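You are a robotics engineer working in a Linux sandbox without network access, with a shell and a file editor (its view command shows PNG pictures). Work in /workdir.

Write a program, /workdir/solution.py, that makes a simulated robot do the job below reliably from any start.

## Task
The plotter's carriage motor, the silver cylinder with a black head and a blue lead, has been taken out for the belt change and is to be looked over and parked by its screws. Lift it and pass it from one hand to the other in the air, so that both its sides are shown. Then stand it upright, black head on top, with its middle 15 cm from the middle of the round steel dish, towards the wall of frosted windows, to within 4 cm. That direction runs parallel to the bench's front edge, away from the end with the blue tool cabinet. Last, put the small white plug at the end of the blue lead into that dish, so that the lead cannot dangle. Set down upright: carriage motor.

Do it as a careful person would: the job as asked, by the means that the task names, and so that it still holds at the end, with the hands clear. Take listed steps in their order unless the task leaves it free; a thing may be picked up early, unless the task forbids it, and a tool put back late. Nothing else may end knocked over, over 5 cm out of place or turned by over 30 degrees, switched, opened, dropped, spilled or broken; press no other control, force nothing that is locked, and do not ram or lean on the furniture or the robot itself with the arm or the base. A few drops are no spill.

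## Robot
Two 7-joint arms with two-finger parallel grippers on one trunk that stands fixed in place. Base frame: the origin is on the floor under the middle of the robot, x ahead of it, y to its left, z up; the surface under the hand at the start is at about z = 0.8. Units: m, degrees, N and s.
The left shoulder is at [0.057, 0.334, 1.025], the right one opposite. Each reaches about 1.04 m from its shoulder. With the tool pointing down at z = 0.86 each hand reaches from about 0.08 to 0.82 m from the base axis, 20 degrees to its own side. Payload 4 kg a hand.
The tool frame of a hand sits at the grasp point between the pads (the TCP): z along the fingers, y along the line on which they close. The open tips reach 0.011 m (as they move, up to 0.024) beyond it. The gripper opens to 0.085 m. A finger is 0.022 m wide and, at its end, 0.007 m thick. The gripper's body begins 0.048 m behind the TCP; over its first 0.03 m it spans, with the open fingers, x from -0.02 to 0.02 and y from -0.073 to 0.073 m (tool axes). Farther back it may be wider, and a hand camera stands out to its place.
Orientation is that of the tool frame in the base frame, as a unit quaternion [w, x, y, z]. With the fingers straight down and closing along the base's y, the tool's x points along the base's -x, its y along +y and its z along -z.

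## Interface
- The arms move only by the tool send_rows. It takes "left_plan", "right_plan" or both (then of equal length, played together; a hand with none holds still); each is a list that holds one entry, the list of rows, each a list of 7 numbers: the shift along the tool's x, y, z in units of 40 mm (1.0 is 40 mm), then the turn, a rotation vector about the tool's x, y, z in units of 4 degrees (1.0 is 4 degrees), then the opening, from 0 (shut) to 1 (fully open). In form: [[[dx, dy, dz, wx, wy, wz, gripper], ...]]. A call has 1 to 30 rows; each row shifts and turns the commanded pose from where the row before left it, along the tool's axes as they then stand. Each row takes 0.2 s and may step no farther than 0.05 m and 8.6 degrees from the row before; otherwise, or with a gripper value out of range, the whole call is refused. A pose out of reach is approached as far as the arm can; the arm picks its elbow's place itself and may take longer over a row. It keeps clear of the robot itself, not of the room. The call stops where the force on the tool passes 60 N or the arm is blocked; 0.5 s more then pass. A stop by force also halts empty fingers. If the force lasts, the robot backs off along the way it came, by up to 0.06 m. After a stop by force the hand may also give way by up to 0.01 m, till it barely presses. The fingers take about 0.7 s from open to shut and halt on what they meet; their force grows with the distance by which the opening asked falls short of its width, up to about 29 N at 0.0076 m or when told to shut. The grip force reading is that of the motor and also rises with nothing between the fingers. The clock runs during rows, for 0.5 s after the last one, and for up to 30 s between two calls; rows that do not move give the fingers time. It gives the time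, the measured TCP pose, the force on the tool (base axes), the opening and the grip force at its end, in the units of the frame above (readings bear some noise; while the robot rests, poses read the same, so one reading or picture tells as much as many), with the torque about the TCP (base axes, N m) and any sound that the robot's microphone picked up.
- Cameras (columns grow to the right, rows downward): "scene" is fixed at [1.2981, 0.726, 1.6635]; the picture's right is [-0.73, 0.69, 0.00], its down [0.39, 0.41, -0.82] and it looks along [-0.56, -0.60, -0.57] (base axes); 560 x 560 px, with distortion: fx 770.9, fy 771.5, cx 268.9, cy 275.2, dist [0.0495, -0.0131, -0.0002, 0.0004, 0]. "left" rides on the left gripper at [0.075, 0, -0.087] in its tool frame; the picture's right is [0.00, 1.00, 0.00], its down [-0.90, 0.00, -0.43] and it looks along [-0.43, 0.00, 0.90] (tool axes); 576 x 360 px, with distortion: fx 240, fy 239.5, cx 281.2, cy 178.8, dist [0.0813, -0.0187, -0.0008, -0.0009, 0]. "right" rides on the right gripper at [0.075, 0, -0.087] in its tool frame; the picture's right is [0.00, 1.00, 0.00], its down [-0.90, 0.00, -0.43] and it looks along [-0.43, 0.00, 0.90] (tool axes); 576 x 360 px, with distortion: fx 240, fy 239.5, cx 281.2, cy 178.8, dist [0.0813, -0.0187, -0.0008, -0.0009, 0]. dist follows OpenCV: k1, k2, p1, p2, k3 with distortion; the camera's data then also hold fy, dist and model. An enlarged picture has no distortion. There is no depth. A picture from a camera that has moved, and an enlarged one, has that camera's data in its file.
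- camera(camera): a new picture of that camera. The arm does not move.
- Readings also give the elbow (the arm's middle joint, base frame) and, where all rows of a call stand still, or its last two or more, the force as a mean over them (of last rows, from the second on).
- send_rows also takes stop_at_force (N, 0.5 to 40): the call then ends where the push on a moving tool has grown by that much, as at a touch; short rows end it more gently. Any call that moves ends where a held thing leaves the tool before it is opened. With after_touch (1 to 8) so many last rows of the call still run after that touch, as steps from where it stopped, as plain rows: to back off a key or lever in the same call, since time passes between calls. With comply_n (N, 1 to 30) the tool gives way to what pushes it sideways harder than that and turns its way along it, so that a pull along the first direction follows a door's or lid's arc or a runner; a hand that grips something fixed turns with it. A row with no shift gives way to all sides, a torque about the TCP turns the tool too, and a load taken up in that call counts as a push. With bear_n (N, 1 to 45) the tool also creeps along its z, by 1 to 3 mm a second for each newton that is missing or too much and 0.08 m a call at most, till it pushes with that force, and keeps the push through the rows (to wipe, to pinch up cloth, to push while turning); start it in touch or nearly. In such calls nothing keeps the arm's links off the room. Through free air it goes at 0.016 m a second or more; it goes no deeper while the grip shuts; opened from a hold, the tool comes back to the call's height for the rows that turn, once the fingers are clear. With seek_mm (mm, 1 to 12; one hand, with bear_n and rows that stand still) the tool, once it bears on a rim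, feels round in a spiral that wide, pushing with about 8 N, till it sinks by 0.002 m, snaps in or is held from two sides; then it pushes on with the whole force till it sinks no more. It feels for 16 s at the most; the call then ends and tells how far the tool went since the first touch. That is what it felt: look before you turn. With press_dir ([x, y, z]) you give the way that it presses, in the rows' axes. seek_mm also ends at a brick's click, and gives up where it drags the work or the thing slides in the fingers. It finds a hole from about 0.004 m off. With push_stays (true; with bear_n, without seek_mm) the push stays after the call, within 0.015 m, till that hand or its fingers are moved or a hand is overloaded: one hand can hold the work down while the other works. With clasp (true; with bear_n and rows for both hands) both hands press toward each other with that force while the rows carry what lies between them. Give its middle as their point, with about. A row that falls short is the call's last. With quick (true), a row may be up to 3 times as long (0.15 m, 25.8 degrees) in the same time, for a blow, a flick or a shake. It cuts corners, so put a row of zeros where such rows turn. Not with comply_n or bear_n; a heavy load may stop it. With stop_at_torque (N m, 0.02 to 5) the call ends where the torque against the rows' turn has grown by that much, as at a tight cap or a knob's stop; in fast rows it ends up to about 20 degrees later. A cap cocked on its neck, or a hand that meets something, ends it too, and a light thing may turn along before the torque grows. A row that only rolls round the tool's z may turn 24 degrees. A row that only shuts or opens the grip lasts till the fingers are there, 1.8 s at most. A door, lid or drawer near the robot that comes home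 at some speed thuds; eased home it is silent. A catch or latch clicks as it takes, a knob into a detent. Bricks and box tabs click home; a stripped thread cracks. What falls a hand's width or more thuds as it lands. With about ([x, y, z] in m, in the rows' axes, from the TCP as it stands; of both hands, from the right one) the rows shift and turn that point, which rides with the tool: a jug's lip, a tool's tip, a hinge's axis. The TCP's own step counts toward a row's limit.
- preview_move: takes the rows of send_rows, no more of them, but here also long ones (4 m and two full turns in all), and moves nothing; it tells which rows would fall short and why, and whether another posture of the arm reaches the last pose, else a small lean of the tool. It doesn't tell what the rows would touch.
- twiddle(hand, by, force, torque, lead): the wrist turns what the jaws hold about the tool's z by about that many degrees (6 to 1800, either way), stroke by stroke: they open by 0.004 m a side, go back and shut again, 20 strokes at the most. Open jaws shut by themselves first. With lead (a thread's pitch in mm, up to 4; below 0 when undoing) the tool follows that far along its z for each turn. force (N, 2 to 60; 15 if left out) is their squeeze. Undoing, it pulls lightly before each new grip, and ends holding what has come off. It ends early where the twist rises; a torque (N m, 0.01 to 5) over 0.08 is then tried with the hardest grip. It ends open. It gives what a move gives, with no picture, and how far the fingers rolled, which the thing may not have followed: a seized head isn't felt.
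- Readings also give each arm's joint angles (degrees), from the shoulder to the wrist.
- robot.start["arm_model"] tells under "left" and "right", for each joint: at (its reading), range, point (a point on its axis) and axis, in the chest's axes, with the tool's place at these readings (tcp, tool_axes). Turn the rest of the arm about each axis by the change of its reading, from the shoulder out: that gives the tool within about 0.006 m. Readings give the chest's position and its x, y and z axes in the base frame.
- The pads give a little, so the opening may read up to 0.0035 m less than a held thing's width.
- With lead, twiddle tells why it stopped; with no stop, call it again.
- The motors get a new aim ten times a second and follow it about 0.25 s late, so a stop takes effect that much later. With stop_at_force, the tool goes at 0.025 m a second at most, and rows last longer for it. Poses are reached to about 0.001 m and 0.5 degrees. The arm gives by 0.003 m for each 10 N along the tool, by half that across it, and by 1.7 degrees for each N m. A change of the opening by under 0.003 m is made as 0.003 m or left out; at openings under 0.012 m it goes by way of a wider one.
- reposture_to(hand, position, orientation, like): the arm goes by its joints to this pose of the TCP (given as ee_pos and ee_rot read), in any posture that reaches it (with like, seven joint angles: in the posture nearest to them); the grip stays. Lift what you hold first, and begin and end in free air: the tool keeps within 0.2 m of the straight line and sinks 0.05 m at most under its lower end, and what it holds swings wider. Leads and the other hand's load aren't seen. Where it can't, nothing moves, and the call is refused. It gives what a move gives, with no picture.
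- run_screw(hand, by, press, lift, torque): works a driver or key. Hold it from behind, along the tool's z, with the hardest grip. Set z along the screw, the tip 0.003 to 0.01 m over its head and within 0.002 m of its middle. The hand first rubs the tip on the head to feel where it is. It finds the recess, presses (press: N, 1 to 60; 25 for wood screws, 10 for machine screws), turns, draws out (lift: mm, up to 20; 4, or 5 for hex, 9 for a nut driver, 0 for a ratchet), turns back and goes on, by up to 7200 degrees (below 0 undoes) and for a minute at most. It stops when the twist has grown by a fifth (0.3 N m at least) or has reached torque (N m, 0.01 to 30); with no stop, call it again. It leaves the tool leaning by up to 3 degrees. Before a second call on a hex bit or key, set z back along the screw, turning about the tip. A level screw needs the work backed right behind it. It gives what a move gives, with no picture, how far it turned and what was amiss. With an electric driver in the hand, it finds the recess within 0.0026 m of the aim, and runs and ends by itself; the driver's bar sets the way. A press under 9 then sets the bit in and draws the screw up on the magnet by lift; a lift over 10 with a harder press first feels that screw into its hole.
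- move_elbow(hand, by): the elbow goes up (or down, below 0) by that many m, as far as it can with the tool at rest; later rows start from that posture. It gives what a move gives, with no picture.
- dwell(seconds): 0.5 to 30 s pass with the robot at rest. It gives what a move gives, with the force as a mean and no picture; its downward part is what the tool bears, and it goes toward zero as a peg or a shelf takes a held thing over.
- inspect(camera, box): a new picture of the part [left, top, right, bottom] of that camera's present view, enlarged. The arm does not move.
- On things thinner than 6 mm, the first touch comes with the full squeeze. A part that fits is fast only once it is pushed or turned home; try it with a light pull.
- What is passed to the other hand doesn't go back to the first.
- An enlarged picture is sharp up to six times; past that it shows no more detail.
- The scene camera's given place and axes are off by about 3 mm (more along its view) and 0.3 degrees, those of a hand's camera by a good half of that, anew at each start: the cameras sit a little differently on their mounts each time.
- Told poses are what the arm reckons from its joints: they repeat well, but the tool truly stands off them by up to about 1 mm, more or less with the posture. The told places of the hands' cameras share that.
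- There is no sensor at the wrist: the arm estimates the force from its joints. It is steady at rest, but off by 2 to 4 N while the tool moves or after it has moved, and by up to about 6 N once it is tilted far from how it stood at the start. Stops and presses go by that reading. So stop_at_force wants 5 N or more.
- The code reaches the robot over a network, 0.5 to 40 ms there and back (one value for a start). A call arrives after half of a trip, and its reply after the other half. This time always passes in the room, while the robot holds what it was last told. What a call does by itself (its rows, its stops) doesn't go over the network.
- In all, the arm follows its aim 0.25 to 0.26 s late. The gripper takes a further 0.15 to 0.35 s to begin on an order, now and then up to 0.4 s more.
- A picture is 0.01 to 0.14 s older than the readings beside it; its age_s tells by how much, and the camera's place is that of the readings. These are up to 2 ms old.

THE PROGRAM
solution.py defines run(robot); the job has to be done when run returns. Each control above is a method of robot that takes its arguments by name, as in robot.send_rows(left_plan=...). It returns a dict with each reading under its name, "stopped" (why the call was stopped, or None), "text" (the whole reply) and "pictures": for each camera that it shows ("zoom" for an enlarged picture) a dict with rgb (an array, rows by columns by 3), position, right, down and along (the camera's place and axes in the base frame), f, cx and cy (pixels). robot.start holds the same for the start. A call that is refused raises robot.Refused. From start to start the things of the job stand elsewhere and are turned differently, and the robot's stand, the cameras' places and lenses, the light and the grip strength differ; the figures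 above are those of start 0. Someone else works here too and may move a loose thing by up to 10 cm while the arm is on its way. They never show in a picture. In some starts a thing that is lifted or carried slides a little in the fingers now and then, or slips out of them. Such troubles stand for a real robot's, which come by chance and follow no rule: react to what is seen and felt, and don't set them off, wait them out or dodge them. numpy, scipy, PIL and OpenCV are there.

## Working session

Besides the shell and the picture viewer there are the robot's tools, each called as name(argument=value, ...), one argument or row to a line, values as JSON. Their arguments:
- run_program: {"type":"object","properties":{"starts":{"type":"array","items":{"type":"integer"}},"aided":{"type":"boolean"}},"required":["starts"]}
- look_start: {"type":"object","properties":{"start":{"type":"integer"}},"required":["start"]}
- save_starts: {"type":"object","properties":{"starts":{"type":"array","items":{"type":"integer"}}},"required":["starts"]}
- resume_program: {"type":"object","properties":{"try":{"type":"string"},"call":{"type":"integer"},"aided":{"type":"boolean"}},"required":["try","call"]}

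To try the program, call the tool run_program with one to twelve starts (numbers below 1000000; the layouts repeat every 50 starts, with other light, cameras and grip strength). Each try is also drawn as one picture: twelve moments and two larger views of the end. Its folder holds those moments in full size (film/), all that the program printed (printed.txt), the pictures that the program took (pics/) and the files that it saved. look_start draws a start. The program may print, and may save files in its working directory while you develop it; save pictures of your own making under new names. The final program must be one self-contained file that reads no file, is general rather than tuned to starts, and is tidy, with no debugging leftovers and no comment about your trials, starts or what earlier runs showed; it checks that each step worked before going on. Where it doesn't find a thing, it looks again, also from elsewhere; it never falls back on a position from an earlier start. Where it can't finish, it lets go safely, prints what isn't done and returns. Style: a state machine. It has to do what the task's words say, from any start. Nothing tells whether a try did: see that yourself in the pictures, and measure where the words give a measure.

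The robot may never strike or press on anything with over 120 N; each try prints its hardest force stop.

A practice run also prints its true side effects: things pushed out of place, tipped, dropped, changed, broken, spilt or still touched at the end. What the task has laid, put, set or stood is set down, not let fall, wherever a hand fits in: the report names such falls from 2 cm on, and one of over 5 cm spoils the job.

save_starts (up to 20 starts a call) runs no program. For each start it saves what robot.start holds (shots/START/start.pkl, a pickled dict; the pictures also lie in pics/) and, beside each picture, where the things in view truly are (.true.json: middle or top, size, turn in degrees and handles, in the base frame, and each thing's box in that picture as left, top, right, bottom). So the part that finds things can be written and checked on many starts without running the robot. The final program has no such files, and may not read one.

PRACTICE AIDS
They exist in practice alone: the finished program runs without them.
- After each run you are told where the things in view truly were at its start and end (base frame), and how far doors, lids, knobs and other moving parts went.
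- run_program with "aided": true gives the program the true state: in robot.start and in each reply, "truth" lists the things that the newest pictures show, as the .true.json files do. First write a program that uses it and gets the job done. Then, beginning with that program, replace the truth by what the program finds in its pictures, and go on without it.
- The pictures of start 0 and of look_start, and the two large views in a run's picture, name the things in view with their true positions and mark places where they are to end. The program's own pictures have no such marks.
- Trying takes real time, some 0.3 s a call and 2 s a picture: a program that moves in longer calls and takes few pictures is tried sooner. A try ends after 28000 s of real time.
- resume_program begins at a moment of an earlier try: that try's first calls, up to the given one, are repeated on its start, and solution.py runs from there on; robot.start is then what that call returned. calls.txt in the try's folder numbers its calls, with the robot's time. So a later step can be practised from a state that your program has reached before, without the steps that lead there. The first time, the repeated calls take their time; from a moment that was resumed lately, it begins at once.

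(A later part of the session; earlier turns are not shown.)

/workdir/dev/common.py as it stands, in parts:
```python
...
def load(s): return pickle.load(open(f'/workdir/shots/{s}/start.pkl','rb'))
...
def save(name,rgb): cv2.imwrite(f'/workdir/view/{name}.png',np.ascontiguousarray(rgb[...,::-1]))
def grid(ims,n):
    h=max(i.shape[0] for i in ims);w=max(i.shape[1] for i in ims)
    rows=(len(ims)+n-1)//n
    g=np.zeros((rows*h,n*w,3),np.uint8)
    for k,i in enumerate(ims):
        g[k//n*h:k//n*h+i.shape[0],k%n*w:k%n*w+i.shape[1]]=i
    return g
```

```bash
cd /workdir && ls -la . parts dev runs && cat parts/10_geometry.py
```

```text
.:
total 56
drwxr-xr-x  9 agent agent  4096 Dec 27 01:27 .
drwxr-xr-x 22 root  root   4096 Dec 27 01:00 ..
drwxr-xr-x  2 agent agent  4096 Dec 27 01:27 dev
drwxr-xr-x  2 agent agent  4096 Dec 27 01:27 parts
drwxr-xr-x  2 agent agent  4096 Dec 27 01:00 pics
drwxr-xr-x 12 agent agent  4096 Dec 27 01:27 runs
drwxr-xr-x 42 agent agent  4096 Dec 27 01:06 shots
-rw-r--r--  1 agent agent 16418 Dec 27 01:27 solution.py
drwxr-xr-x  3 agent agent  4096 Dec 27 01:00 start0
drwxr-xr-x  2 agent agent  4096 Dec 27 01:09 view

dev:
total 48
drwxr-xr-x 2 agent agent 4096 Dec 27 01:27 .
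drwxr-xr-x 9 agent agent 4096 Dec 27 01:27 ..
-rw-r--r-- 1 agent agent 2610 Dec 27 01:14 base.py
-rw-r--r-- 1 agent agent  685 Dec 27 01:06 common.py
-rw-r--r-- 1 agent agent 2830 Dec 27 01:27 exp2.py
-rw-r--r-- 1 agent agent 2097 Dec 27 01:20 exp_lib.py
-rw-r--r-- 1 agent agent 3209 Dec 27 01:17 geo.py
-rw-r--r-- 1 agent agent 1170 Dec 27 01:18 geo2.py
-rw-r--r-- 1 agent agent  932 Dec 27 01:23 geo3.py
-rw-r--r-- 1 agent agent  742 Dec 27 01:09 meas.py
-rw-r--r-- 1 agent agent 1255 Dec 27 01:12 meas2.py
-rw-r--r-- 1 agent agent 1039 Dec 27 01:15 meas3.py

parts:
total 24
drwxr-xr-x 2 agent agent 4096 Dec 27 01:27 .
drwxr-xr-x 9 agent agent 4096 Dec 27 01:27 ..
-rw-r--r-- 1 agent agent 6620 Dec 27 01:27 10_geometry.py
-rw-r--r-- 1 agent agent 6968 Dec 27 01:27 20_robot.py

runs:
total 48
drwxr-xr-x 12 agent agent 4096 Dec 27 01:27 .
drwxr-xr-x  9 agent agent 4096 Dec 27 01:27 ..
drwxr-xr-x  4 agent agent 4096 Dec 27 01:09 003_start0
drwxr-xr-x  4 agent agent 4096 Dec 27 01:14 004_start8
drwxr-xr-x  4 agent agent 4096 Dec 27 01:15 005_start8
drwxr-xr-x  4 agent agent 4096 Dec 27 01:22 006_start4
drwxr-xr-x  4 agent agent 4096 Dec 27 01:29 007_start0
drwxr-xr-x  4 agent agent 4096 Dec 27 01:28 007_start1
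drwxr-xr-x  4 agent agent 4096 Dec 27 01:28 007_start15
drwxr-xr-x  4 agent agent 4096 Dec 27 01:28 007_start4
drwxr-xr-x  4 agent agent 4096 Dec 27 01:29 007_start7
drwxr-xr-x  4 agent agent 4096 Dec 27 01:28 007_start9
"""Pass the carriage motor from hand to hand, stand it beside the dish, put its plug in the dish.

Lengths are in metres and angles in degrees. A pose is a 4 x 4 matrix. The motor's own frame has
its origin in the middle of the can's foot, z up the shaft and -x where the lead leaves.
"""
import itertools
from collections import namedtuple

import cv2
import numpy as np
from scipy import ndimage, optimize
from scipy.spatial.transform import Rotation

HANDS = ("left", "right")
OTHER = {"left": "right", "right": "left"}
SIDE = {"left": 1.0, "right": -1.0}
MM = 0.001

BENCH_Z = 0.8
FULL_OPENING = 0.085
PARKING_DISTANCE = 0.15


# ---------------------------------------------------------------------------------------- poses

def pose(rotation=np.eye(3), position=(0, 0, 0)):
    result = np.eye(4)
    result[:3, :3], result[:3, 3] = rotation, position
    return result


def shift(x=0.0, y=0.0, z=0.0):
    return pose(position=(x, y, z))


def turn(x=0.0, y=0.0, z=0.0):
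    return pose(Rotation.from_rotvec([x, y, z], degrees=True).as_matrix())


def aim(azimuth, pitch, camera_up=True):
    """Tool attitude: fingers along the azimuth, pitched down, closing on a level line."""
    return turn(z=azimuth) @ turn(y=90 + pitch) @ turn(z=180 * camera_up)


def inverse(frame):
    return np.linalg.inv(frame)


def carry(frame, points):
    return np.asarray(points) @ frame[:3, :3].T + frame[:3, 3]


def rotation_between(a, b):
    return Rotation.from_matrix(a[:3, :3].T @ b[:3, :3]).as_rotvec(degrees=True)


def apart(a, b):
    """Distance and angle between two poses."""
    return np.linalg.norm(a[:3, 3] - b[:3, 3]), np.linalg.norm(rotation_between(a, b))


def blend(a, b, share):
    rotation = a[:3, :3] @ turn(*share * rotation_between(a, b))[:3, :3]
    return pose(rotation, a[:3, 3] + share * (b[:3, 3] - a[:3, 3]))


def bearing(vector):
    return np.degrees(np.arctan2(vector[1], vector[0]))


def heading(angle):
    return np.array([np.cos(np.radians(angle)), np.sin(np.radians(angle)), 0.0])


def wrap(angle):
    return (angle + 180) % 360 - 180


def lean(frame):
    return np.degrees(np.arccos(np.clip(frame[2, 2], -1, 1)))


def circle(radius, count=24, centre=(0, 0)):
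    angles = np.arange(count) * 2 * np.pi / count
    return np.c_[np.cos(angles), np.sin(angles)] * radius + centre


# --------------------------------------------------------------------------------------- shapes

UNSEEN, BLACK, SILVER, WHITE, MIXED = range(1, 6)


def prism(outline, low, high):
    """Corners of an upright prism that is given in millimetres."""
    return np.array([(x, y, z) for z in (low, high) for x, y in outline]) * MM


CAN_WIDTH, HEAD_WIDTH = 0.048, 0.058
MOTOR_MIDDLE = np.array([0.011, 0.0146, 0.059])
LEAD_EXIT = np.array([-0.024, 0.0, 0.012])
CAN = prism(circle(24), 0, 82)
HEAD_PARTS = [
    (BLACK, prism(circle(27), 82, 105)),
    (BLACK, prism([(-19, 18), (-16, 47), (-10, 54), (1, 54), (10, 51), (17, 44), (24, 26), (22, 16)], 87, 105)),
    (BLACK, prism([(-24, 10), (-30, 8), (-32.5, -3), (-29, -14), (-22, -15)], 92, 104)),
    (BLACK, prism([(26, 11), (49, 11), (49, 9), (40, 1), (27, -1)], 90, 103)),
    (BLACK, prism([(42, 9), (42, 19), (46, 20), (49, 17), (49, 9)], 90, 105)),
    (BLACK, prism(circle(6, 8, (-8, 45)), 78, 87)),
    (BLACK, prism(circle(3, 6, (-8, 45)), 68, 78)),
    (WHITE, prism([(25, 44), (38, 44), (38, 22), (32, 16), (27, 16)], 102, 104)),
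    (WHITE, prism([(38, 44), (54, 53), (54, 34), (38, 28)], 101, 103)),
    (WHITE, prism([(53, 34), (53, 55), (55, 55), (55, 34)], 101, 117)),
    (MIXED, prism([(-8, 49), (-8, 56), (53, 56), (53, 49)], 108, 116)),
    (MIXED, prism(circle(9, 12), 115, 130)),
]


def prism_skin(corners):
    """Points along a prism's outline, at several heights."""
    low, high = np.split(corners, 2)
    outline = np.concatenate([np.linspace(a, b, int(np.linalg.norm(b - a) / 0.006) + 1, endpoint=False)
                              for a, b in zip(low, np.roll(low, -1, axis=0))])
    rise = high[0] - low[0]
    return np.concatenate([outline + share * rise for share in np.linspace(0, 1, 2 + int(rise[2] / 0.012))])


HEAD_SKIN = np.concatenate([prism_skin(corners) for _, corners in HEAD_PARTS])
MOTOR_SKIN = np.concatenate([HEAD_SKIN, prism_skin(CAN)])


def tip_reach(opening):
    """How far the finger tips stand beyond the TCP; they swing forward as they close."""
    return np.sqrt(0.0575 ** 2 - (opening / 2 - 0.0057) ** 2) - 0.0332


class Gripper:
    """A hand at some opening, as boxes in its tool frame. The first four boxes are the pads."""

    def __init__(self, opening):
        half, tip = opening / 2 / MM, tip_reach(opening) / MM
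        finger = [(11, half, half + 8, tip - 21, tip), (11, half, half + 13, tip - 37, tip - 16),
                  (14, half, half + 31, tip - 56, tip - 35), (20, half - 6, half + 14, -60, tip - 39),
                  (14, half, 73, -92, tip - 53)]
        boxes = [(-x, x, *sorted((s * near, s * far)), back, front)
                 for x, near, far, back, front in finger for s in (1, -1)]
        boxes += [(-20, 20, -42, 42, -103, -48), (-38, 38, -38, 38, -150, -103), (-44, 44, -44, 44, -350, -150),
                  (-56, -35, -20, 20, -118, -82), (66, 98, -13, 13, -113, -83), (35, 70, -5, 5, -125, -103),
                  (35, 82, -45, 45, -172, -145)]
        limits = np.array(boxes, np.float32).reshape(-1, 3, 2) * MM
        self.centres, self.halves = limits.mean(2), np.ptp(limits, axis=2) / 2
        self.corners = [np.array(list(itertools.product(*box))) for box in limits]
        self.skin = np.concatenate([self._edges(box) for box in limits])

    @staticmethod
    def _edges(box):
        ticks = [np.linspace(low, high, 2 + int((high - low) / 0.009)) for low, high in box]
        points = np.array(list(itertools.product(*ticks)))
        return points[np.isclose(points[..., None], box).any(2).sum(1) >= 2]

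    def clearance(self, points, backing=(0.0,), first_box=0):
        """Least distance to points in the tool frame, with the hand drawn back by each amount."""
        points = np.concatenate([points + (0, 0, back) for back in backing]).astype(np.float32)
        points = points[(np.abs(points[:, :2]) < 0.13).all(1) & (points[:, 2] < 0.06)]
        beyond = np.abs(points[:, None] - self.centres[first_box:]) - self.halves[first_box:]
        distance = np.linalg.norm(np.maximum(beyond, 0), axis=2) + np.minimum(beyond.max(2), 0)
        return float(distance.min(initial=0.03))


OPEN_HAND, CAN_HAND, HEAD_HAND = Gripper(FULL_OPENING), Gripper(CAN_WIDTH), Gripper(HEAD_WIDTH)
WAY_IN = (0.0, 0.015, 0.035, 0.06, 0.09)
```

```bash
cd /workdir && cat parts/20_robot.py && cat dev/exp2.py && cat dev/common.py
```

```text
# ---------------------------------------------------------------------------------------- robot

class Chain:
    """Kinematics of one arm, for many postures at once."""

    REST = np.radians([0, 45, -15, 80, 0, 0, 0])
    PULL = np.array([0, 0, 0.02, 0, 0.006, 0.006, 0.006]) ** 2
    SEEDS = np.radians([[0, 45, -15, 80, roll, bend, 0] for roll in (-60, 60) for bend in (-60, 60)])

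    def __init__(self, model, chest):
        self.zero = np.radians(model["at"])
        self.axes = np.array(model["axis"]) @ chest[:3, :3].T
        self.axes /= np.linalg.norm(self.axes, axis=1, keepdims=True)
        self.pivots = carry(chest, model["point"])
        self.tool = chest @ pose(np.array(model["tool_axes"]).T, model["tcp"])
        self.low, self.high = np.radians(model["range"]).T
        self.shoulder = self.pivots[1]

    def forward(self, joints):
        """Tool poses, joint axes and joint positions."""
        frame = np.tile(np.eye(4), (len(joints), 1, 1))
        axes, pivots = [], []
        for axis, pivot, angle in zip(self.axes, self.pivots, (joints - self.zero).T):
            axes.append(frame[:, :3, :3] @ axis)
            pivots.append(frame[:, :3, :3] @ pivot + frame[:, :3, 3])
            frame[:, :3, :3] = frame[:, :3, :3] @ Rotation.from_rotvec(np.outer(angle, axis)).as_matrix()
            frame[:, :3, 3] = pivots[-1] - frame[:, :3, :3] @ pivot
        return frame @ self.tool, np.stack(axes, 1), np.stack(pivots, 1)

    def track(self, goals, joints, rounds=12):
        """Postures near the given ones that reach the goals, and their strain (infinite if none does)."""
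        for _ in range(rounds):
            tools, axes, pivots = self.forward(joints)
            twist = Rotation.from_matrix(goals[:, :3, :3] @ tools[:, :3, :3].transpose(0, 2, 1)).as_rotvec()
            error = np.c_[goals[:, :3, 3] - tools[:, :3, 3], 0.25 * twist]
            slopes = np.concatenate([np.cross(axes, tools[:, None, :3, 3] - pivots), 0.25 * axes], 2)
            stiffness = slopes @ slopes.transpose(0, 2, 1) + np.diag(self.PULL + 4e-4)
            drive = slopes @ error[..., None] + (self.PULL * (self.REST - joints))[..., None]
            step = np.linalg.solve(stiffness, drive)[..., 0]
            step /= np.maximum(1, np.abs(step).max(1, keepdims=True) / 0.5)
            joints = np.clip(joints + step, self.low + 0.05, self.high - 0.05)
        room = np.minimum(joints - self.low, self.high - joints)
        strain = (np.maximum(0, 1 - room / 0.45) ** 2).sum(1) + np.maximum(0, 1.25 - pivots[:, 3, 2]) * 4
        return joints, np.where(np.linalg.norm(error, axis=1) < 0.003, strain, np.inf)

    def solve(self, goals):
        """The least strained posture for each goal, and that strain."""
        goals, count = np.asarray(goals), len(self.SEEDS)
        joints, strain = self.track(np.repeat(goals, count, 0), np.tile(self.SEEDS, (len(goals), 1)), 30)
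        best = strain.reshape(-1, count).argmin(1) + count * np.arange(len(goals))
        return joints[best], strain[best]

    def follow(self, paths, joints):
        """The worst strain along each path of poses, all of equal length."""
        worst = np.zeros(len(paths))
        for goals in np.asarray(paths).transpose(1, 0, 2, 3):
            joints, strain = self.track(goals, joints)
            worst = np.maximum(worst, strain)
        return worst


class Rig:
    """The robot, with its latest readings."""

    ROW_TIME, ROW_SHIFT, ROW_TURN, MOST_ROWS = 0.2, 0.04, 4.0, 30

    def __init__(self, robot):
        self.robot, self.readings = robot, dict(robot.start)
        chest = pose(np.array(self.readings["chest axes"]).T, self.readings["chest position"])
        self.chains = {hand: Chain(self.readings["arm_model"][hand], chest) for hand in HANDS}
        self.openings = {hand: 1.0 for hand in HANDS}

    def call(self, control, **arguments):
        reply = getattr(self.robot, control)(**arguments)
        self.readings.update(reply)
        return reply

    def tool(self, hand):
        rotation = Rotation.from_quat(np.roll(self.readings[hand + "_ee_rot"], -1))
        return pose(rotation.as_matrix(), self.readings[hand + "_ee_pos"])

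    def joints(self, hand):
        return np.radians(self.readings[hand + "_joint angles"])

    def width(self, hand):
        return self.readings[hand + "_width"]

    def force(self, hand):
        return np.array(self.readings[hand + "_ft_force"])

    def _rows(self, hand, poses):
        rows = []
        for here, there in zip(poses, poses[1:]):
            step = (inverse(here) @ there)[:3, 3] / self.ROW_SHIFT
            rows.append([*step.tolist(), *(rotation_between(here, there) / self.ROW_TURN).tolist(),
                         self.openings[hand]])
        return rows

    def move_both(self, goals, speed=0.15, **options):
        """Move hands straight to their goals, easing in and out. Returns why it stopped early, or None."""
        starts = {hand: self.tool(hand) for hand in goals}
        distance, angle = np.max([apart(starts[hand], goals[hand]) for hand in goals], axis=0)
        count = int(np.ceil(max(distance / speed, angle / min(36, 300 * speed)) / self.ROW_TIME)) + 2
        pace = np.minimum(3, np.minimum(np.arange(1, count + 1), np.arange(count, 0, -1)))
        shares = np.r_[0, np.cumsum(pace)] / pace.sum()
        plans = {hand: self._rows(hand, [blend(starts[hand], goals[hand], share) for share in shares])
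                 for hand in goals}
        for first in range(0, count, self.MOST_ROWS):
            part = {hand + "_plan": [rows[first:first + self.MOST_ROWS]] for hand, rows in plans.items()}
            stopped = self.call("send_rows", **part, **options)["stopped"]
            if stopped:
                return stopped
        return None

    def move(self, hand, goal, speed=0.15, **options):
        return self.move_both({hand: goal}, speed, **options)

    def reposture(self, hand, goal, joints):
        """Go to a pose in free air by way of the joints. Returns whether the arm got there."""
        orientation = np.roll(Rotation.from_matrix(goal[:3, :3]).as_quat(), 1)
        try:
            self.call("reposture_to", hand=hand, position=goal[:3, 3].tolist(),
                      orientation=orientation.tolist(), like=np.degrees(joints).tolist())
        except self.robot.Refused:
            return False
        return self.at(hand, goal)

    def at(self, hand, goal, distance=0.01, angle=4.0):
        off_by, turned_by = apart(self.tool(hand), goal)
        return off_by < distance and turned_by < angle

    def grip(self, hand, *widths):
        """Drive the fingers to each of these widths in turn. Returns the width that is read then."""
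        shares = [float(np.clip(width / FULL_OPENING, 0, 1)) for width in widths]
        self.call("send_rows", **{hand + "_plan": [[[0, 0, 0, 0, 0, 0, share] for share in shares]]})
        self.openings[hand] = shares[-1]
        return self.width(hand)


def truth_motor(t):
    m=t['carriage motor'];return m
def run(robot):
    rig=Rig(robot)
    def tr(tag,hand=None,cam='scene'):
        r=rig.call('camera',camera=cam);t={x['name']:x for x in r['truth']}
        m=t.get('carriage motor');p=t.get('motor lead plug');d=t.get('steel parts dish')
        s='%s t=%.1f'%(tag,rig.readings['t'])
        if m: s+=' M %s %s %s'%(m['centre'],m['yaw'],m['tilt'])
        if m and hand: s+=' inhand %s w %.4f g %.0f Fz %.1f'%(np.round(carry(inverse(rig.tool(hand)),m['centre'])*1000),rig.width(hand),rig.readings[hand+'_gripper_force'],rig.force(hand)[2])
        if p: s+=' P %s'%p['centre']
        if d: s+=' D %s'%d['centre'][:2]
        print(s);return t
    def M_of(t):
        m=t['carriage motor'];return shift(*m['centre'])@turn(z=m['yaw'])@shift(*-MOTOR_MIDDLE)
    t=tr('start');M=M_of(t);dish=t['steel parts dish']['centre']
    def G(al): return shift(z=0.040)@aim(al+180,17)@shift(z=-0.006)
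    best=None
    for hand in HANDS:
        als=list(range(180,365,10))
        q,s=rig.chains[hand].solve([M@G(a) for a in als])
        for a,qq,ss in zip(als,q,s):
            az=bearing((M@G(a))[:3,2]);c=ss+abs(az+SIDE[hand]*25)/60
            if best is None or c<best[0]: best=(c,hand,a,qq,az)
    c,hand,a,q,az=best;print(hand,a,az,c,np.degrees(q).round())
    o=OTHER[hand]
    rig.move(o,shift(0.40,SIDE[o]*0.40,1.15)@aim(0,90,False))
    hi=shift(z=0.2)@M@G(a)@shift(z=-0.13)
    print(rig.reposture(hand,hi,rig.chains[hand].track(hi[None],q[None],20)[0][0]),rig.readings[hand+'_joint angles'])
    for up,back in ((0.08,0.15),(0.0,0.13),(0,0.09),(0,0.05),(0,0)):
        for k in range(2):
            rig.move(hand,shift(z=up)@M@G(a)@shift(z=-back),0.1)
            t=tr('back %.2f'%back,hand,hand);M2=M_of(t);d,an=apart(M,M2);M=M2
            if d<0.01: break
            print('MOVED',d,an);rig.move(hand,shift(z=0.03)@rig.tool(hand)@shift(z=-0.08),0.1);a=a-wrap(bearing(M2[:3,0])-bearing(M_of(t)[:3,0]));rig.move(hand,shift(z=0.03)@M@G(a)@shift(z=-0.13),0.1)
    rig.grip(hand,0);tr('shut',hand,hand)
    T=rig.tool(hand);goal=np.array([dish[0]+0.05,dish[1]+0.18,0.84])
    H=pose((aim(-SIDE[hand]*50,17))[:3,:3],goal)
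    way=[shift(z=0.04)@T,shift(z=0.1)@T,shift(z=0.1)@blend(T,H,0.5),shift(z=0.1)@H,shift(z=0.15)@H,shift(z=0.08)@H,shift(0.05,0.05,0.08)@H,shift(z=0.08)@H,shift(0.05,0.0,0.12)@H,shift(z=0.08)@H,shift(z=0.02)@H]
    for W in way:
        st=rig.move(hand,W,0.06)
        if st: print('STOP',st)
        tr('carry',hand,hand)
        if rig.width(hand)<0.03: break
    tr('end',hand)
    if rig.width(hand)>0.03:
        print(rig.move(hand,shift(z=-0.02)@H,0.025,stop_at_force=5)); tr('down',hand,hand)
        rig.grip(hand,0.05,0.05,0.05,0.06,0.07,0.085);tr('open',hand,hand)
        rig.move(hand,rig.tool(hand)@shift(z=-0.12),0.1)
    tr('fin')
import pickle, json, numpy as np, cv2, glob, os
def load(s): return pickle.load(open(f'/workdir/shots/{s}/start.pkl','rb'))
def truth(s):
    out={}
    for c in ('scene','right','left'):
        for t in json.load(open(f'/workdir/shots/{s}/pics/000_{c}.true.json'))['things']:
            out.setdefault(t['name'],t)
    return out
def save(name,rgb): cv2.imwrite(f'/workdir/view/{name}.png',np.ascontiguousarray(rgb[...,::-1]))
def grid(ims,n):
    h=max(i.shape[0] for i in ims);w=max(i.shape[1] for i in ims)
    rows=(len(ims)+n-1)//n
    g=np.zeros((rows*h,n*w,3),np.uint8)
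    for k,i in enumerate(ims):
        g[k//n*h:k//n*h+i.shape[0],k%n*w:k%n*w+i.shape[1]]=i
    return g
```

```bash
cd /workdir && cat dev/base.py && ls runs/007_start1 runs/007_start1/pics | head -80 && cat runs/007_start1/printed.txt | head -40 && cat shots/1/pics/000_scene.true.json | head -c 2500
```

```text
import time
import numpy as np, cv2
from scipy.spatial.transform import Rotation as Rot
def quat_R(q): return Rot.from_quat([q[1],q[2],q[3],q[0]]).as_matrix()
def R_quat(R):
    q=Rot.from_matrix(R).as_quat(); return [float(q[3]),float(q[0]),float(q[1]),float(q[2])]
def tool_R(az,pitch,flip=False):
    a,p=np.radians(az),np.radians(pitch)
    z=np.array([np.cos(a)*np.cos(p),np.sin(a)*np.cos(p),-np.sin(p)])
    y=np.array([-np.sin(a),np.cos(a),0.])
    if flip: y=-y
    return np.column_stack([np.cross(y,z),y,z])
def project(pic,P):
    P=np.atleast_2d(P)-pic['position']
    x=P@pic['right'];y=P@pic['down'];z=P@pic['along']
    x=x/z;y=y/z
    if 'dist' in pic and pic['dist'] is not None:
        k1,k2,p1,p2,k3=pic['dist'];r2=x*x+y*y;s=1+r2*(k1+r2*(k2+r2*k3))
        x,y=x*s+2*p1*x*y+p2*(r2+2*x*x),y*s+p1*(r2+2*y*y)+2*p2*x*y
    return np.stack([pic['f']*x+pic['cx'],pic.get('fy',pic['f'])*y+pic['cy']],-1)
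def rows_to(p0,R0,p1,R1,g,step=0.04,turn=7.0,n=None):
    rv=Rot.from_matrix(R0.T@R1).as_rotvec()
    n=n or max(1,int(np.ceil(max(np.linalg.norm(p1-p0)/step,np.degrees(np.linalg.norm(rv))/turn))))
    out=[];R=R0
    for i in range(n):
        out.append([*map(float,R.T@(p1-p0)/n/0.04),*map(float,np.degrees(rv)/n/4),float(g)])
        R=R@Rot.from_rotvec(rv/n).as_matrix()
    return out
class Chain:
    def __init__(s,model,chest,axes):
        A=np.array(axes).T
        s.q0=np.radians(model['at']);s.axis=np.array(model['axis'])@A.T
        s.axis/=np.linalg.norm(s.axis,axis=1,keepdims=True)
        s.point=np.array(model['point'])@A.T+chest
        s.tcp=A@model['tcp']+chest;s.R=A@np.array(model['tool_axes']).T
        s.lo,s.hi=np.radians(model['range']).T
    def fk(s,q):
        q=np.atleast_2d(q);n=len(q)
        R=np.tile(np.eye(3),(n,1,1));t=np.zeros((n,3));ax=[];pt=[]
        for i in range(7):
            ax.append(R@s.axis[i]);pt.append(R@s.point[i]+t)
            Q=Rot.from_rotvec((q[:,i]-s.q0[i])[:,None]*s.axis[i]).as_matrix()
            R=R@Q;t=pt[-1]-R@s.point[i]
        return R@s.tcp+t,R@s.R,np.stack(ax,1),np.stack(pt,1)
    def ik(s,p,R,q,it=60,margin=0.1):
        q=np.atleast_2d(q).copy()
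        for k in range(it):
            P,Q,ax,pt=s.fk(q)
            e=np.c_[p-P,0.25*Rot.from_matrix(R@Q.transpose(0,2,1)).as_rotvec()]
            J=np.concatenate([np.cross(ax,P[:,None]-pt),0.25*ax],2)
            d=(J@np.linalg.solve(J.transpose(0,2,1)@J+4e-4*np.eye(6),e[...,None]))[...,0]
            d*=np.minimum(1,0.4/(np.abs(d).max(1,keepdims=True)+1e-9))
            q=np.clip(q+d,s.lo+margin,s.hi-margin)
        return q,np.linalg.norm(e,axis=1),pt
runs/007_start1:
calls.txt
film
film.png
pics
printed.txt
solution.py

runs/007_start1/pics:
000_left.json
000_left.png
000_right.json
000_right.png
000_scene.json
000_scene.png
001_scene.json
001_scene.png
006_right.json
006_right.png
008_right.json
008_right.png
011_right.json
011_right.png
013_right.json
013_right.png
015_right.json
015_right.png
018_right.json
018_right.png
020_right.json
020_right.png
022_right.json
022_right.png
025_right.json
025_right.png
027_right.json
027_right.png
029_right.json
029_right.png
032_right.json
032_right.png
034_right.json
034_right.png
036_right.json
036_right.png
039_right.json
039_right.png
041_right.json
041_right.png
043_right.json
043_right.png
044_scene.json
044_scene.png
046_right.json
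046_right.png
048_right.json
048_right.png
051_scene.json
051_scene.png
start t=0.0 M [0.751, -0.034, 0.859] -42.0 0 P [0.547, -0.06, 0.806] D [0.58, -0.13]
right 250 28.00000000000001 0.12980204593837055 [ 10.  61. -15. 107.   7. -58.  12.]
True [2.9, 18.8, -17.5, 126.2, 10.7, -36.8, -0.6]
back 0.15 t=13.3 M [0.751, -0.034, 0.859] -42.0 0 inhand [-53.   5. 190.] w 0.0853 g 0 Fz -5.4 P [0.547, -0.06, 0.806] D [0.58, -0.13]
back 0.13 t=15.3 M [0.751, -0.034, 0.859] -42.0 0 inhand [ 23.   6. 147.] w 0.0853 g 0 Fz -6.0 P [0.547, -0.06, 0.806] D [0.58, -0.13]
back 0.09 t=16.7 M [0.751, -0.034, 0.859] -42.0 0 inhand [ 23.   6. 107.] w 0.0853 g 0 Fz -7.0 P [0.547, -0.06, 0.806] D [0.58, -0.13]
back 0.05 t=18.1 M [0.751, -0.034, 0.859] -42.0 0 inhand [23.  4. 68.] w 0.0853 g 0 Fz -4.9 P [0.547, -0.06, 0.806] D [0.58, -0.13]
back 0.00 t=19.6 M [0.751, -0.034, 0.859] -42.0 0 inhand [22.  6. 17.] w 0.0853 g 0 Fz -6.1 P [0.547, -0.06, 0.806] D [0.603, -0.107]
shut t=21.7 M [0.751, -0.034, 0.859] -41.0 0 inhand [23.  6. 17.] w 0.0477 g 36 Fz -6.0 P [0.547, -0.06, 0.806] D [0.603, -0.107]
carry t=23.5 M [0.752, -0.034, 0.899] -42.0 0 inhand [23.  5. 18.] w 0.0477 g 36 Fz -12.1 P [0.547, -0.06, 0.806] D [0.603, -0.107]
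carry t=25.5 M [0.751, -0.034, 0.958] -41.0 0 inhand [22.  6. 17.] w 0.0477 g 36 Fz -12.5 P [0.547, -0.06, 0.807] D [0.603, -0.107]
carry t=27.6 M [0.7, 0.016, 0.957] -31.0 0 inhand [22.  5. 17.] w 0.0477 g 36 Fz -10.5 P [0.542, -0.056, 0.808] D [0.603, -0.107]
carry t=29.8 M [0.649, 0.065, 0.957] -19.0 0 inhand [23.  5. 18.] w 0.0477 g 36 Fz -10.8 P [0.536, -0.055, 0.808] D [0.603, -0.107]
carry t=31.8 M [0.649, 0.065, 1.007] -20.0 0 inhand [23.  5. 18.] w 0.0477 g 36 Fz -11.1 P [0.532, -0.056, 0.809] D [0.603, -0.107]
carry t=34.0 M [0.649, 0.065, 0.936] -20.0 0 inhand [22.  5. 18.] w 0.0477 g 36 Fz -11.0 P [0.531, -0.054, 0.806] D [0.603, -0.107]
carry t=36.1 M [0.699, 0.115, 0.936] -19.0 0 inhand [23.  5. 18.] w 0.0477 g 36 Fz -12.1 P [0.541, -0.026, 0.807] D [0.603, -0.107]
carry t=38.3 M [0.649, 0.064, 0.937] -19.0 0 inhand [22.  5. 17.] w 0.0477 g 36 Fz -11.2 P [0.54, -0.033, 0.806] D [0.603, -0.107]
carry t=40.5 M [0.699, 0.064, 0.976] -20.0 0 inhand [22.  5. 18.] w 0.0477 g 36 Fz -10.7 P [0.542, -0.034, 0.806] D [0.603, -0.107]
carry t=42.8 M [0.649, 0.065, 0.936] -20.0 0 inhand [22.  5. 18.] w 0.0477 g 36 Fz -11.3 P [0.542, -0.037, 0.806] D [0.603, -0.107]
carry t=44.8 M [0.649, 0.064, 0.876] -19.0 0 inhand [22.  5. 17.] w 0.0477 g 35 Fz -11.8 P [0.549, -0.038, 0.808] D [0.603, -0.107]
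end t=44.8 M [0.649, 0.064, 0.876] -19.0 0 inhand [22.  5. 17.] w 0.0477 g 35 Fz -11.8 P [0.549, -0.038, 0.808] D [0.603, -0.107]
stopped in row 7 (right hand): the force on the tool changed by as much as was asked; the commanded pose now lies on the row's line, as far along as the tool got
down t=46.8 M [0.649, 0.065, 0.859] -19.0 0 inhand [23.  5. 18.] w 0.0477 g 36 Fz -8.8 P [0.554, -0.038, 0.806] D [0.603, -0.107]
open t=49.4 M [0.649, 0.065, 0.859] -19.0 0 inhand [22.  5. 18.] w 0.0848 g 0 Fz -4.6 P [0.554, -0.038, 0.806] D [0.603, -0.107]
fin t=51.6 M [0.649, 0.065, 0.859] -19.0 0 P [0.554, -0.038, 0.806] D [0.603, -0.107]
{"time_s": 0.0, "things": [{"name": "carriage motor", "centre": [0.751, -0.034, 0.859], "size": [0.088, 0.085, 0.118], "yaw": -42.0, "tilt": 0, "foot_top_z": [0.8, 0.917], "box": [63, 329, 166, 421]}, {"name": "service bench", "top": [0.72, 0.02, 0.8], "size": [1.36, 0.64], "yaw": -90.0}, {"name": "motor lead plug", "centre": [0.547, -0.06, 0.806], "size": [0.012, 0.012, 0.018], "yaw": 138.0, "tilt": 90, "foot_top_z": [0.8, 0.812], "box": [261, 320, 271, 336]}, {"name": "steel parts dish", "centre": [0.58, -0.13, 0.813], "size": [0.112, 0.109, 0.027], "yaw": -90.0, "tilt": 0, "foot_top_z": [0.8, 0.827], "box": [178, 268, 260, 334]}, {"name": "cover screw", "centre": [0.57, -0.133, 0.807], "size": [0.009, 0.009, 0.017], "yaw": -135.0, "tilt": 80, "foot_top_z": [0.8, 0.814], "box": [219, 297, 231, 304]}, {"name": "cover screw", "centre": [0.59, -0.149, 0.807], "size": [0.009, 0.009, 0.017], "yaw": 100.0, "tilt": 80, "foot_top_z": [0.8, 0.814], "box": [202, 296, 211, 305]}, {"name": "star screwdriver", "centre": [0.534, -0.4, 0.813], "size": [0.027, 0.027, 0.168], "yaw": -90.0, "tilt": 90, "foot_top_z": [0.8, 0.827], "box": [116, 177, 211, 216]}, {"name":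 "cover screw", "centre": [0.589, -0.108, 0.807], "size": [0.009, 0.009, 0.017], "yaw": -130.0, "tilt": 80, "foot_top_z": [0.8, 0.814], "box": [216, 312, 228, 322]}, {"name": "foam swab", "centre": [0.695, -0.292, 0.806], "size": [0.125, 0.02, 0.014], "yaw": -87.0, "tilt": 1, "foot_top_z": [0.798, 0.815], "box": [76, 241, 121, 297]}, {"name": "left mount screw", "centre": [0.714, -0.028, 0.908], "size": [0.008, 0.009, 0.003], "yaw": -42.0, "tilt": 0, "foot_top_z": [0.906, 0.909], "box": [150, 343, 157, 349]}, {"name": "motor pulley", "centre": [0.734, -0.038, 0.92], "moves": "turns", "axis": [0.0, 0.0, 1.0], "pivot": [0.734, -0.038, 0.92], "now": -0.0, "shut_open": [0.0, 360.0], "box": [121, 327, 140, 353]}, {"name": "right mount screw", "centre": [0.752, -0.045, 0.908], "size": [0.008, 0.009, 0.003], "yaw": -42.0, "tilt": 0, "foot_top_z": [0.906, 0.909], "box": [111, 347, 118, 354]}, {"name": "felt oiler", "centre": [0.678, -0.455, 0.807], "size": [0.14, 0.014, 0.014], "yaw": -87.0, "tilt": 0, "foot_top_z": [0.8, 0.814], "box": [53, 183, 93, 232]}, {"name": "motor lead", "centre": [0.642, 0.014, 0.803], "corners": [[0.715, -0.021, 0.812], [0.68, 0.063, 0.802], [0.555, -0.046, 0.804], [0.553, -0.054, 0.805]], "top_z": 0.812, "box": [165, 333, 268, 446]}, {"name": "rear mount screw", "centre": [0.744, -0.006, 
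```

View /workdir/runs/007_start1/film.png

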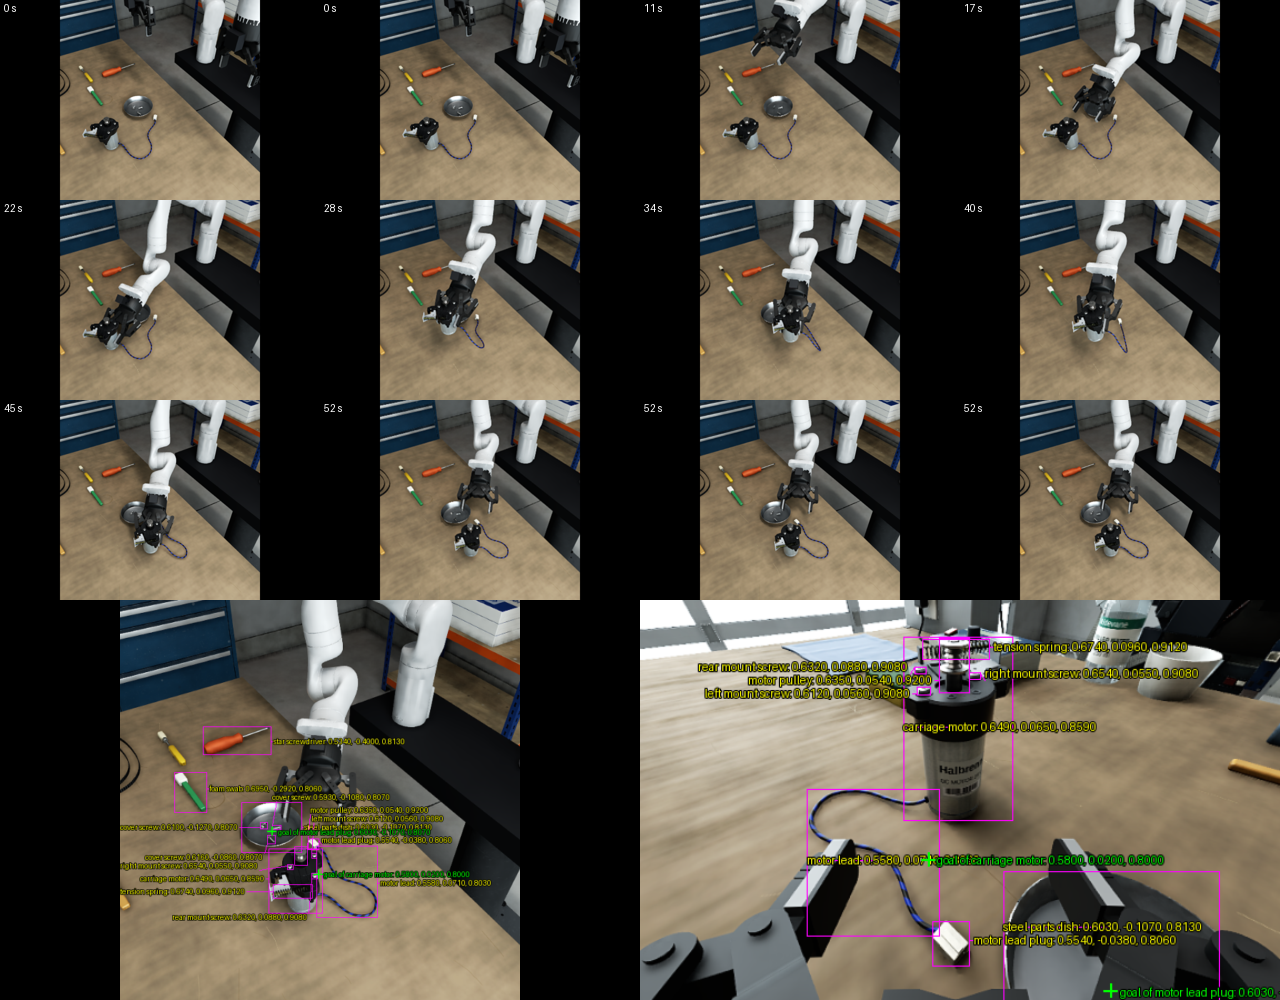

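```bash
cd /workdir && cat > dev/v1.py <<'E'
import sys;sys.path.insert(0,'dev')
from common import *
ims=[]
for s in (2,3,5,10,12,21):
    st=load(s)
    for c in ('left','right'): ims.append(st['pictures'][c]['rgb'])
save('a',grid(ims,3))
for s in range(40):
    st=load(s);print(s,st['left_ee_pos'],st['right_ee_pos'],end=' | ') if s<8 else None
print(load(0)['pictures']['left'].keys())
E
python dev/v1.py
```

```text
0 [0.4818, 0.2519, 1.0404] [0.424, -0.1793, 1.1328] | 1 [0.4359, 0.1475, 1.105] [0.4828, -0.2498, 1.0702] | 2 [0.4302, 0.1624, 1.1319] [0.4321, -0.1562, 1.1333] | 3 [0.4372, 0.1431, 1.1121] [0.4211, -0.1857, 1.1473] | 4 [0.4795, 0.2547, 1.0708] [0.4193, -0.1887, 1.1297] | 5 [0.4085, 0.2108, 1.1435] [0.444, -0.1191, 1.1081] | 6 [0.4288, 0.1653, 1.0716] [0.5061, -0.1991, 1.051] | 7 [0.4185, 0.1909, 1.1009] [0.4393, -0.1363, 1.0628] | dict_keys(['position', 'right', 'down', 'along', 'f', 'cx', 'cy', 'fy', 'dist', 'model', 'age_s', 'rgb'])
```

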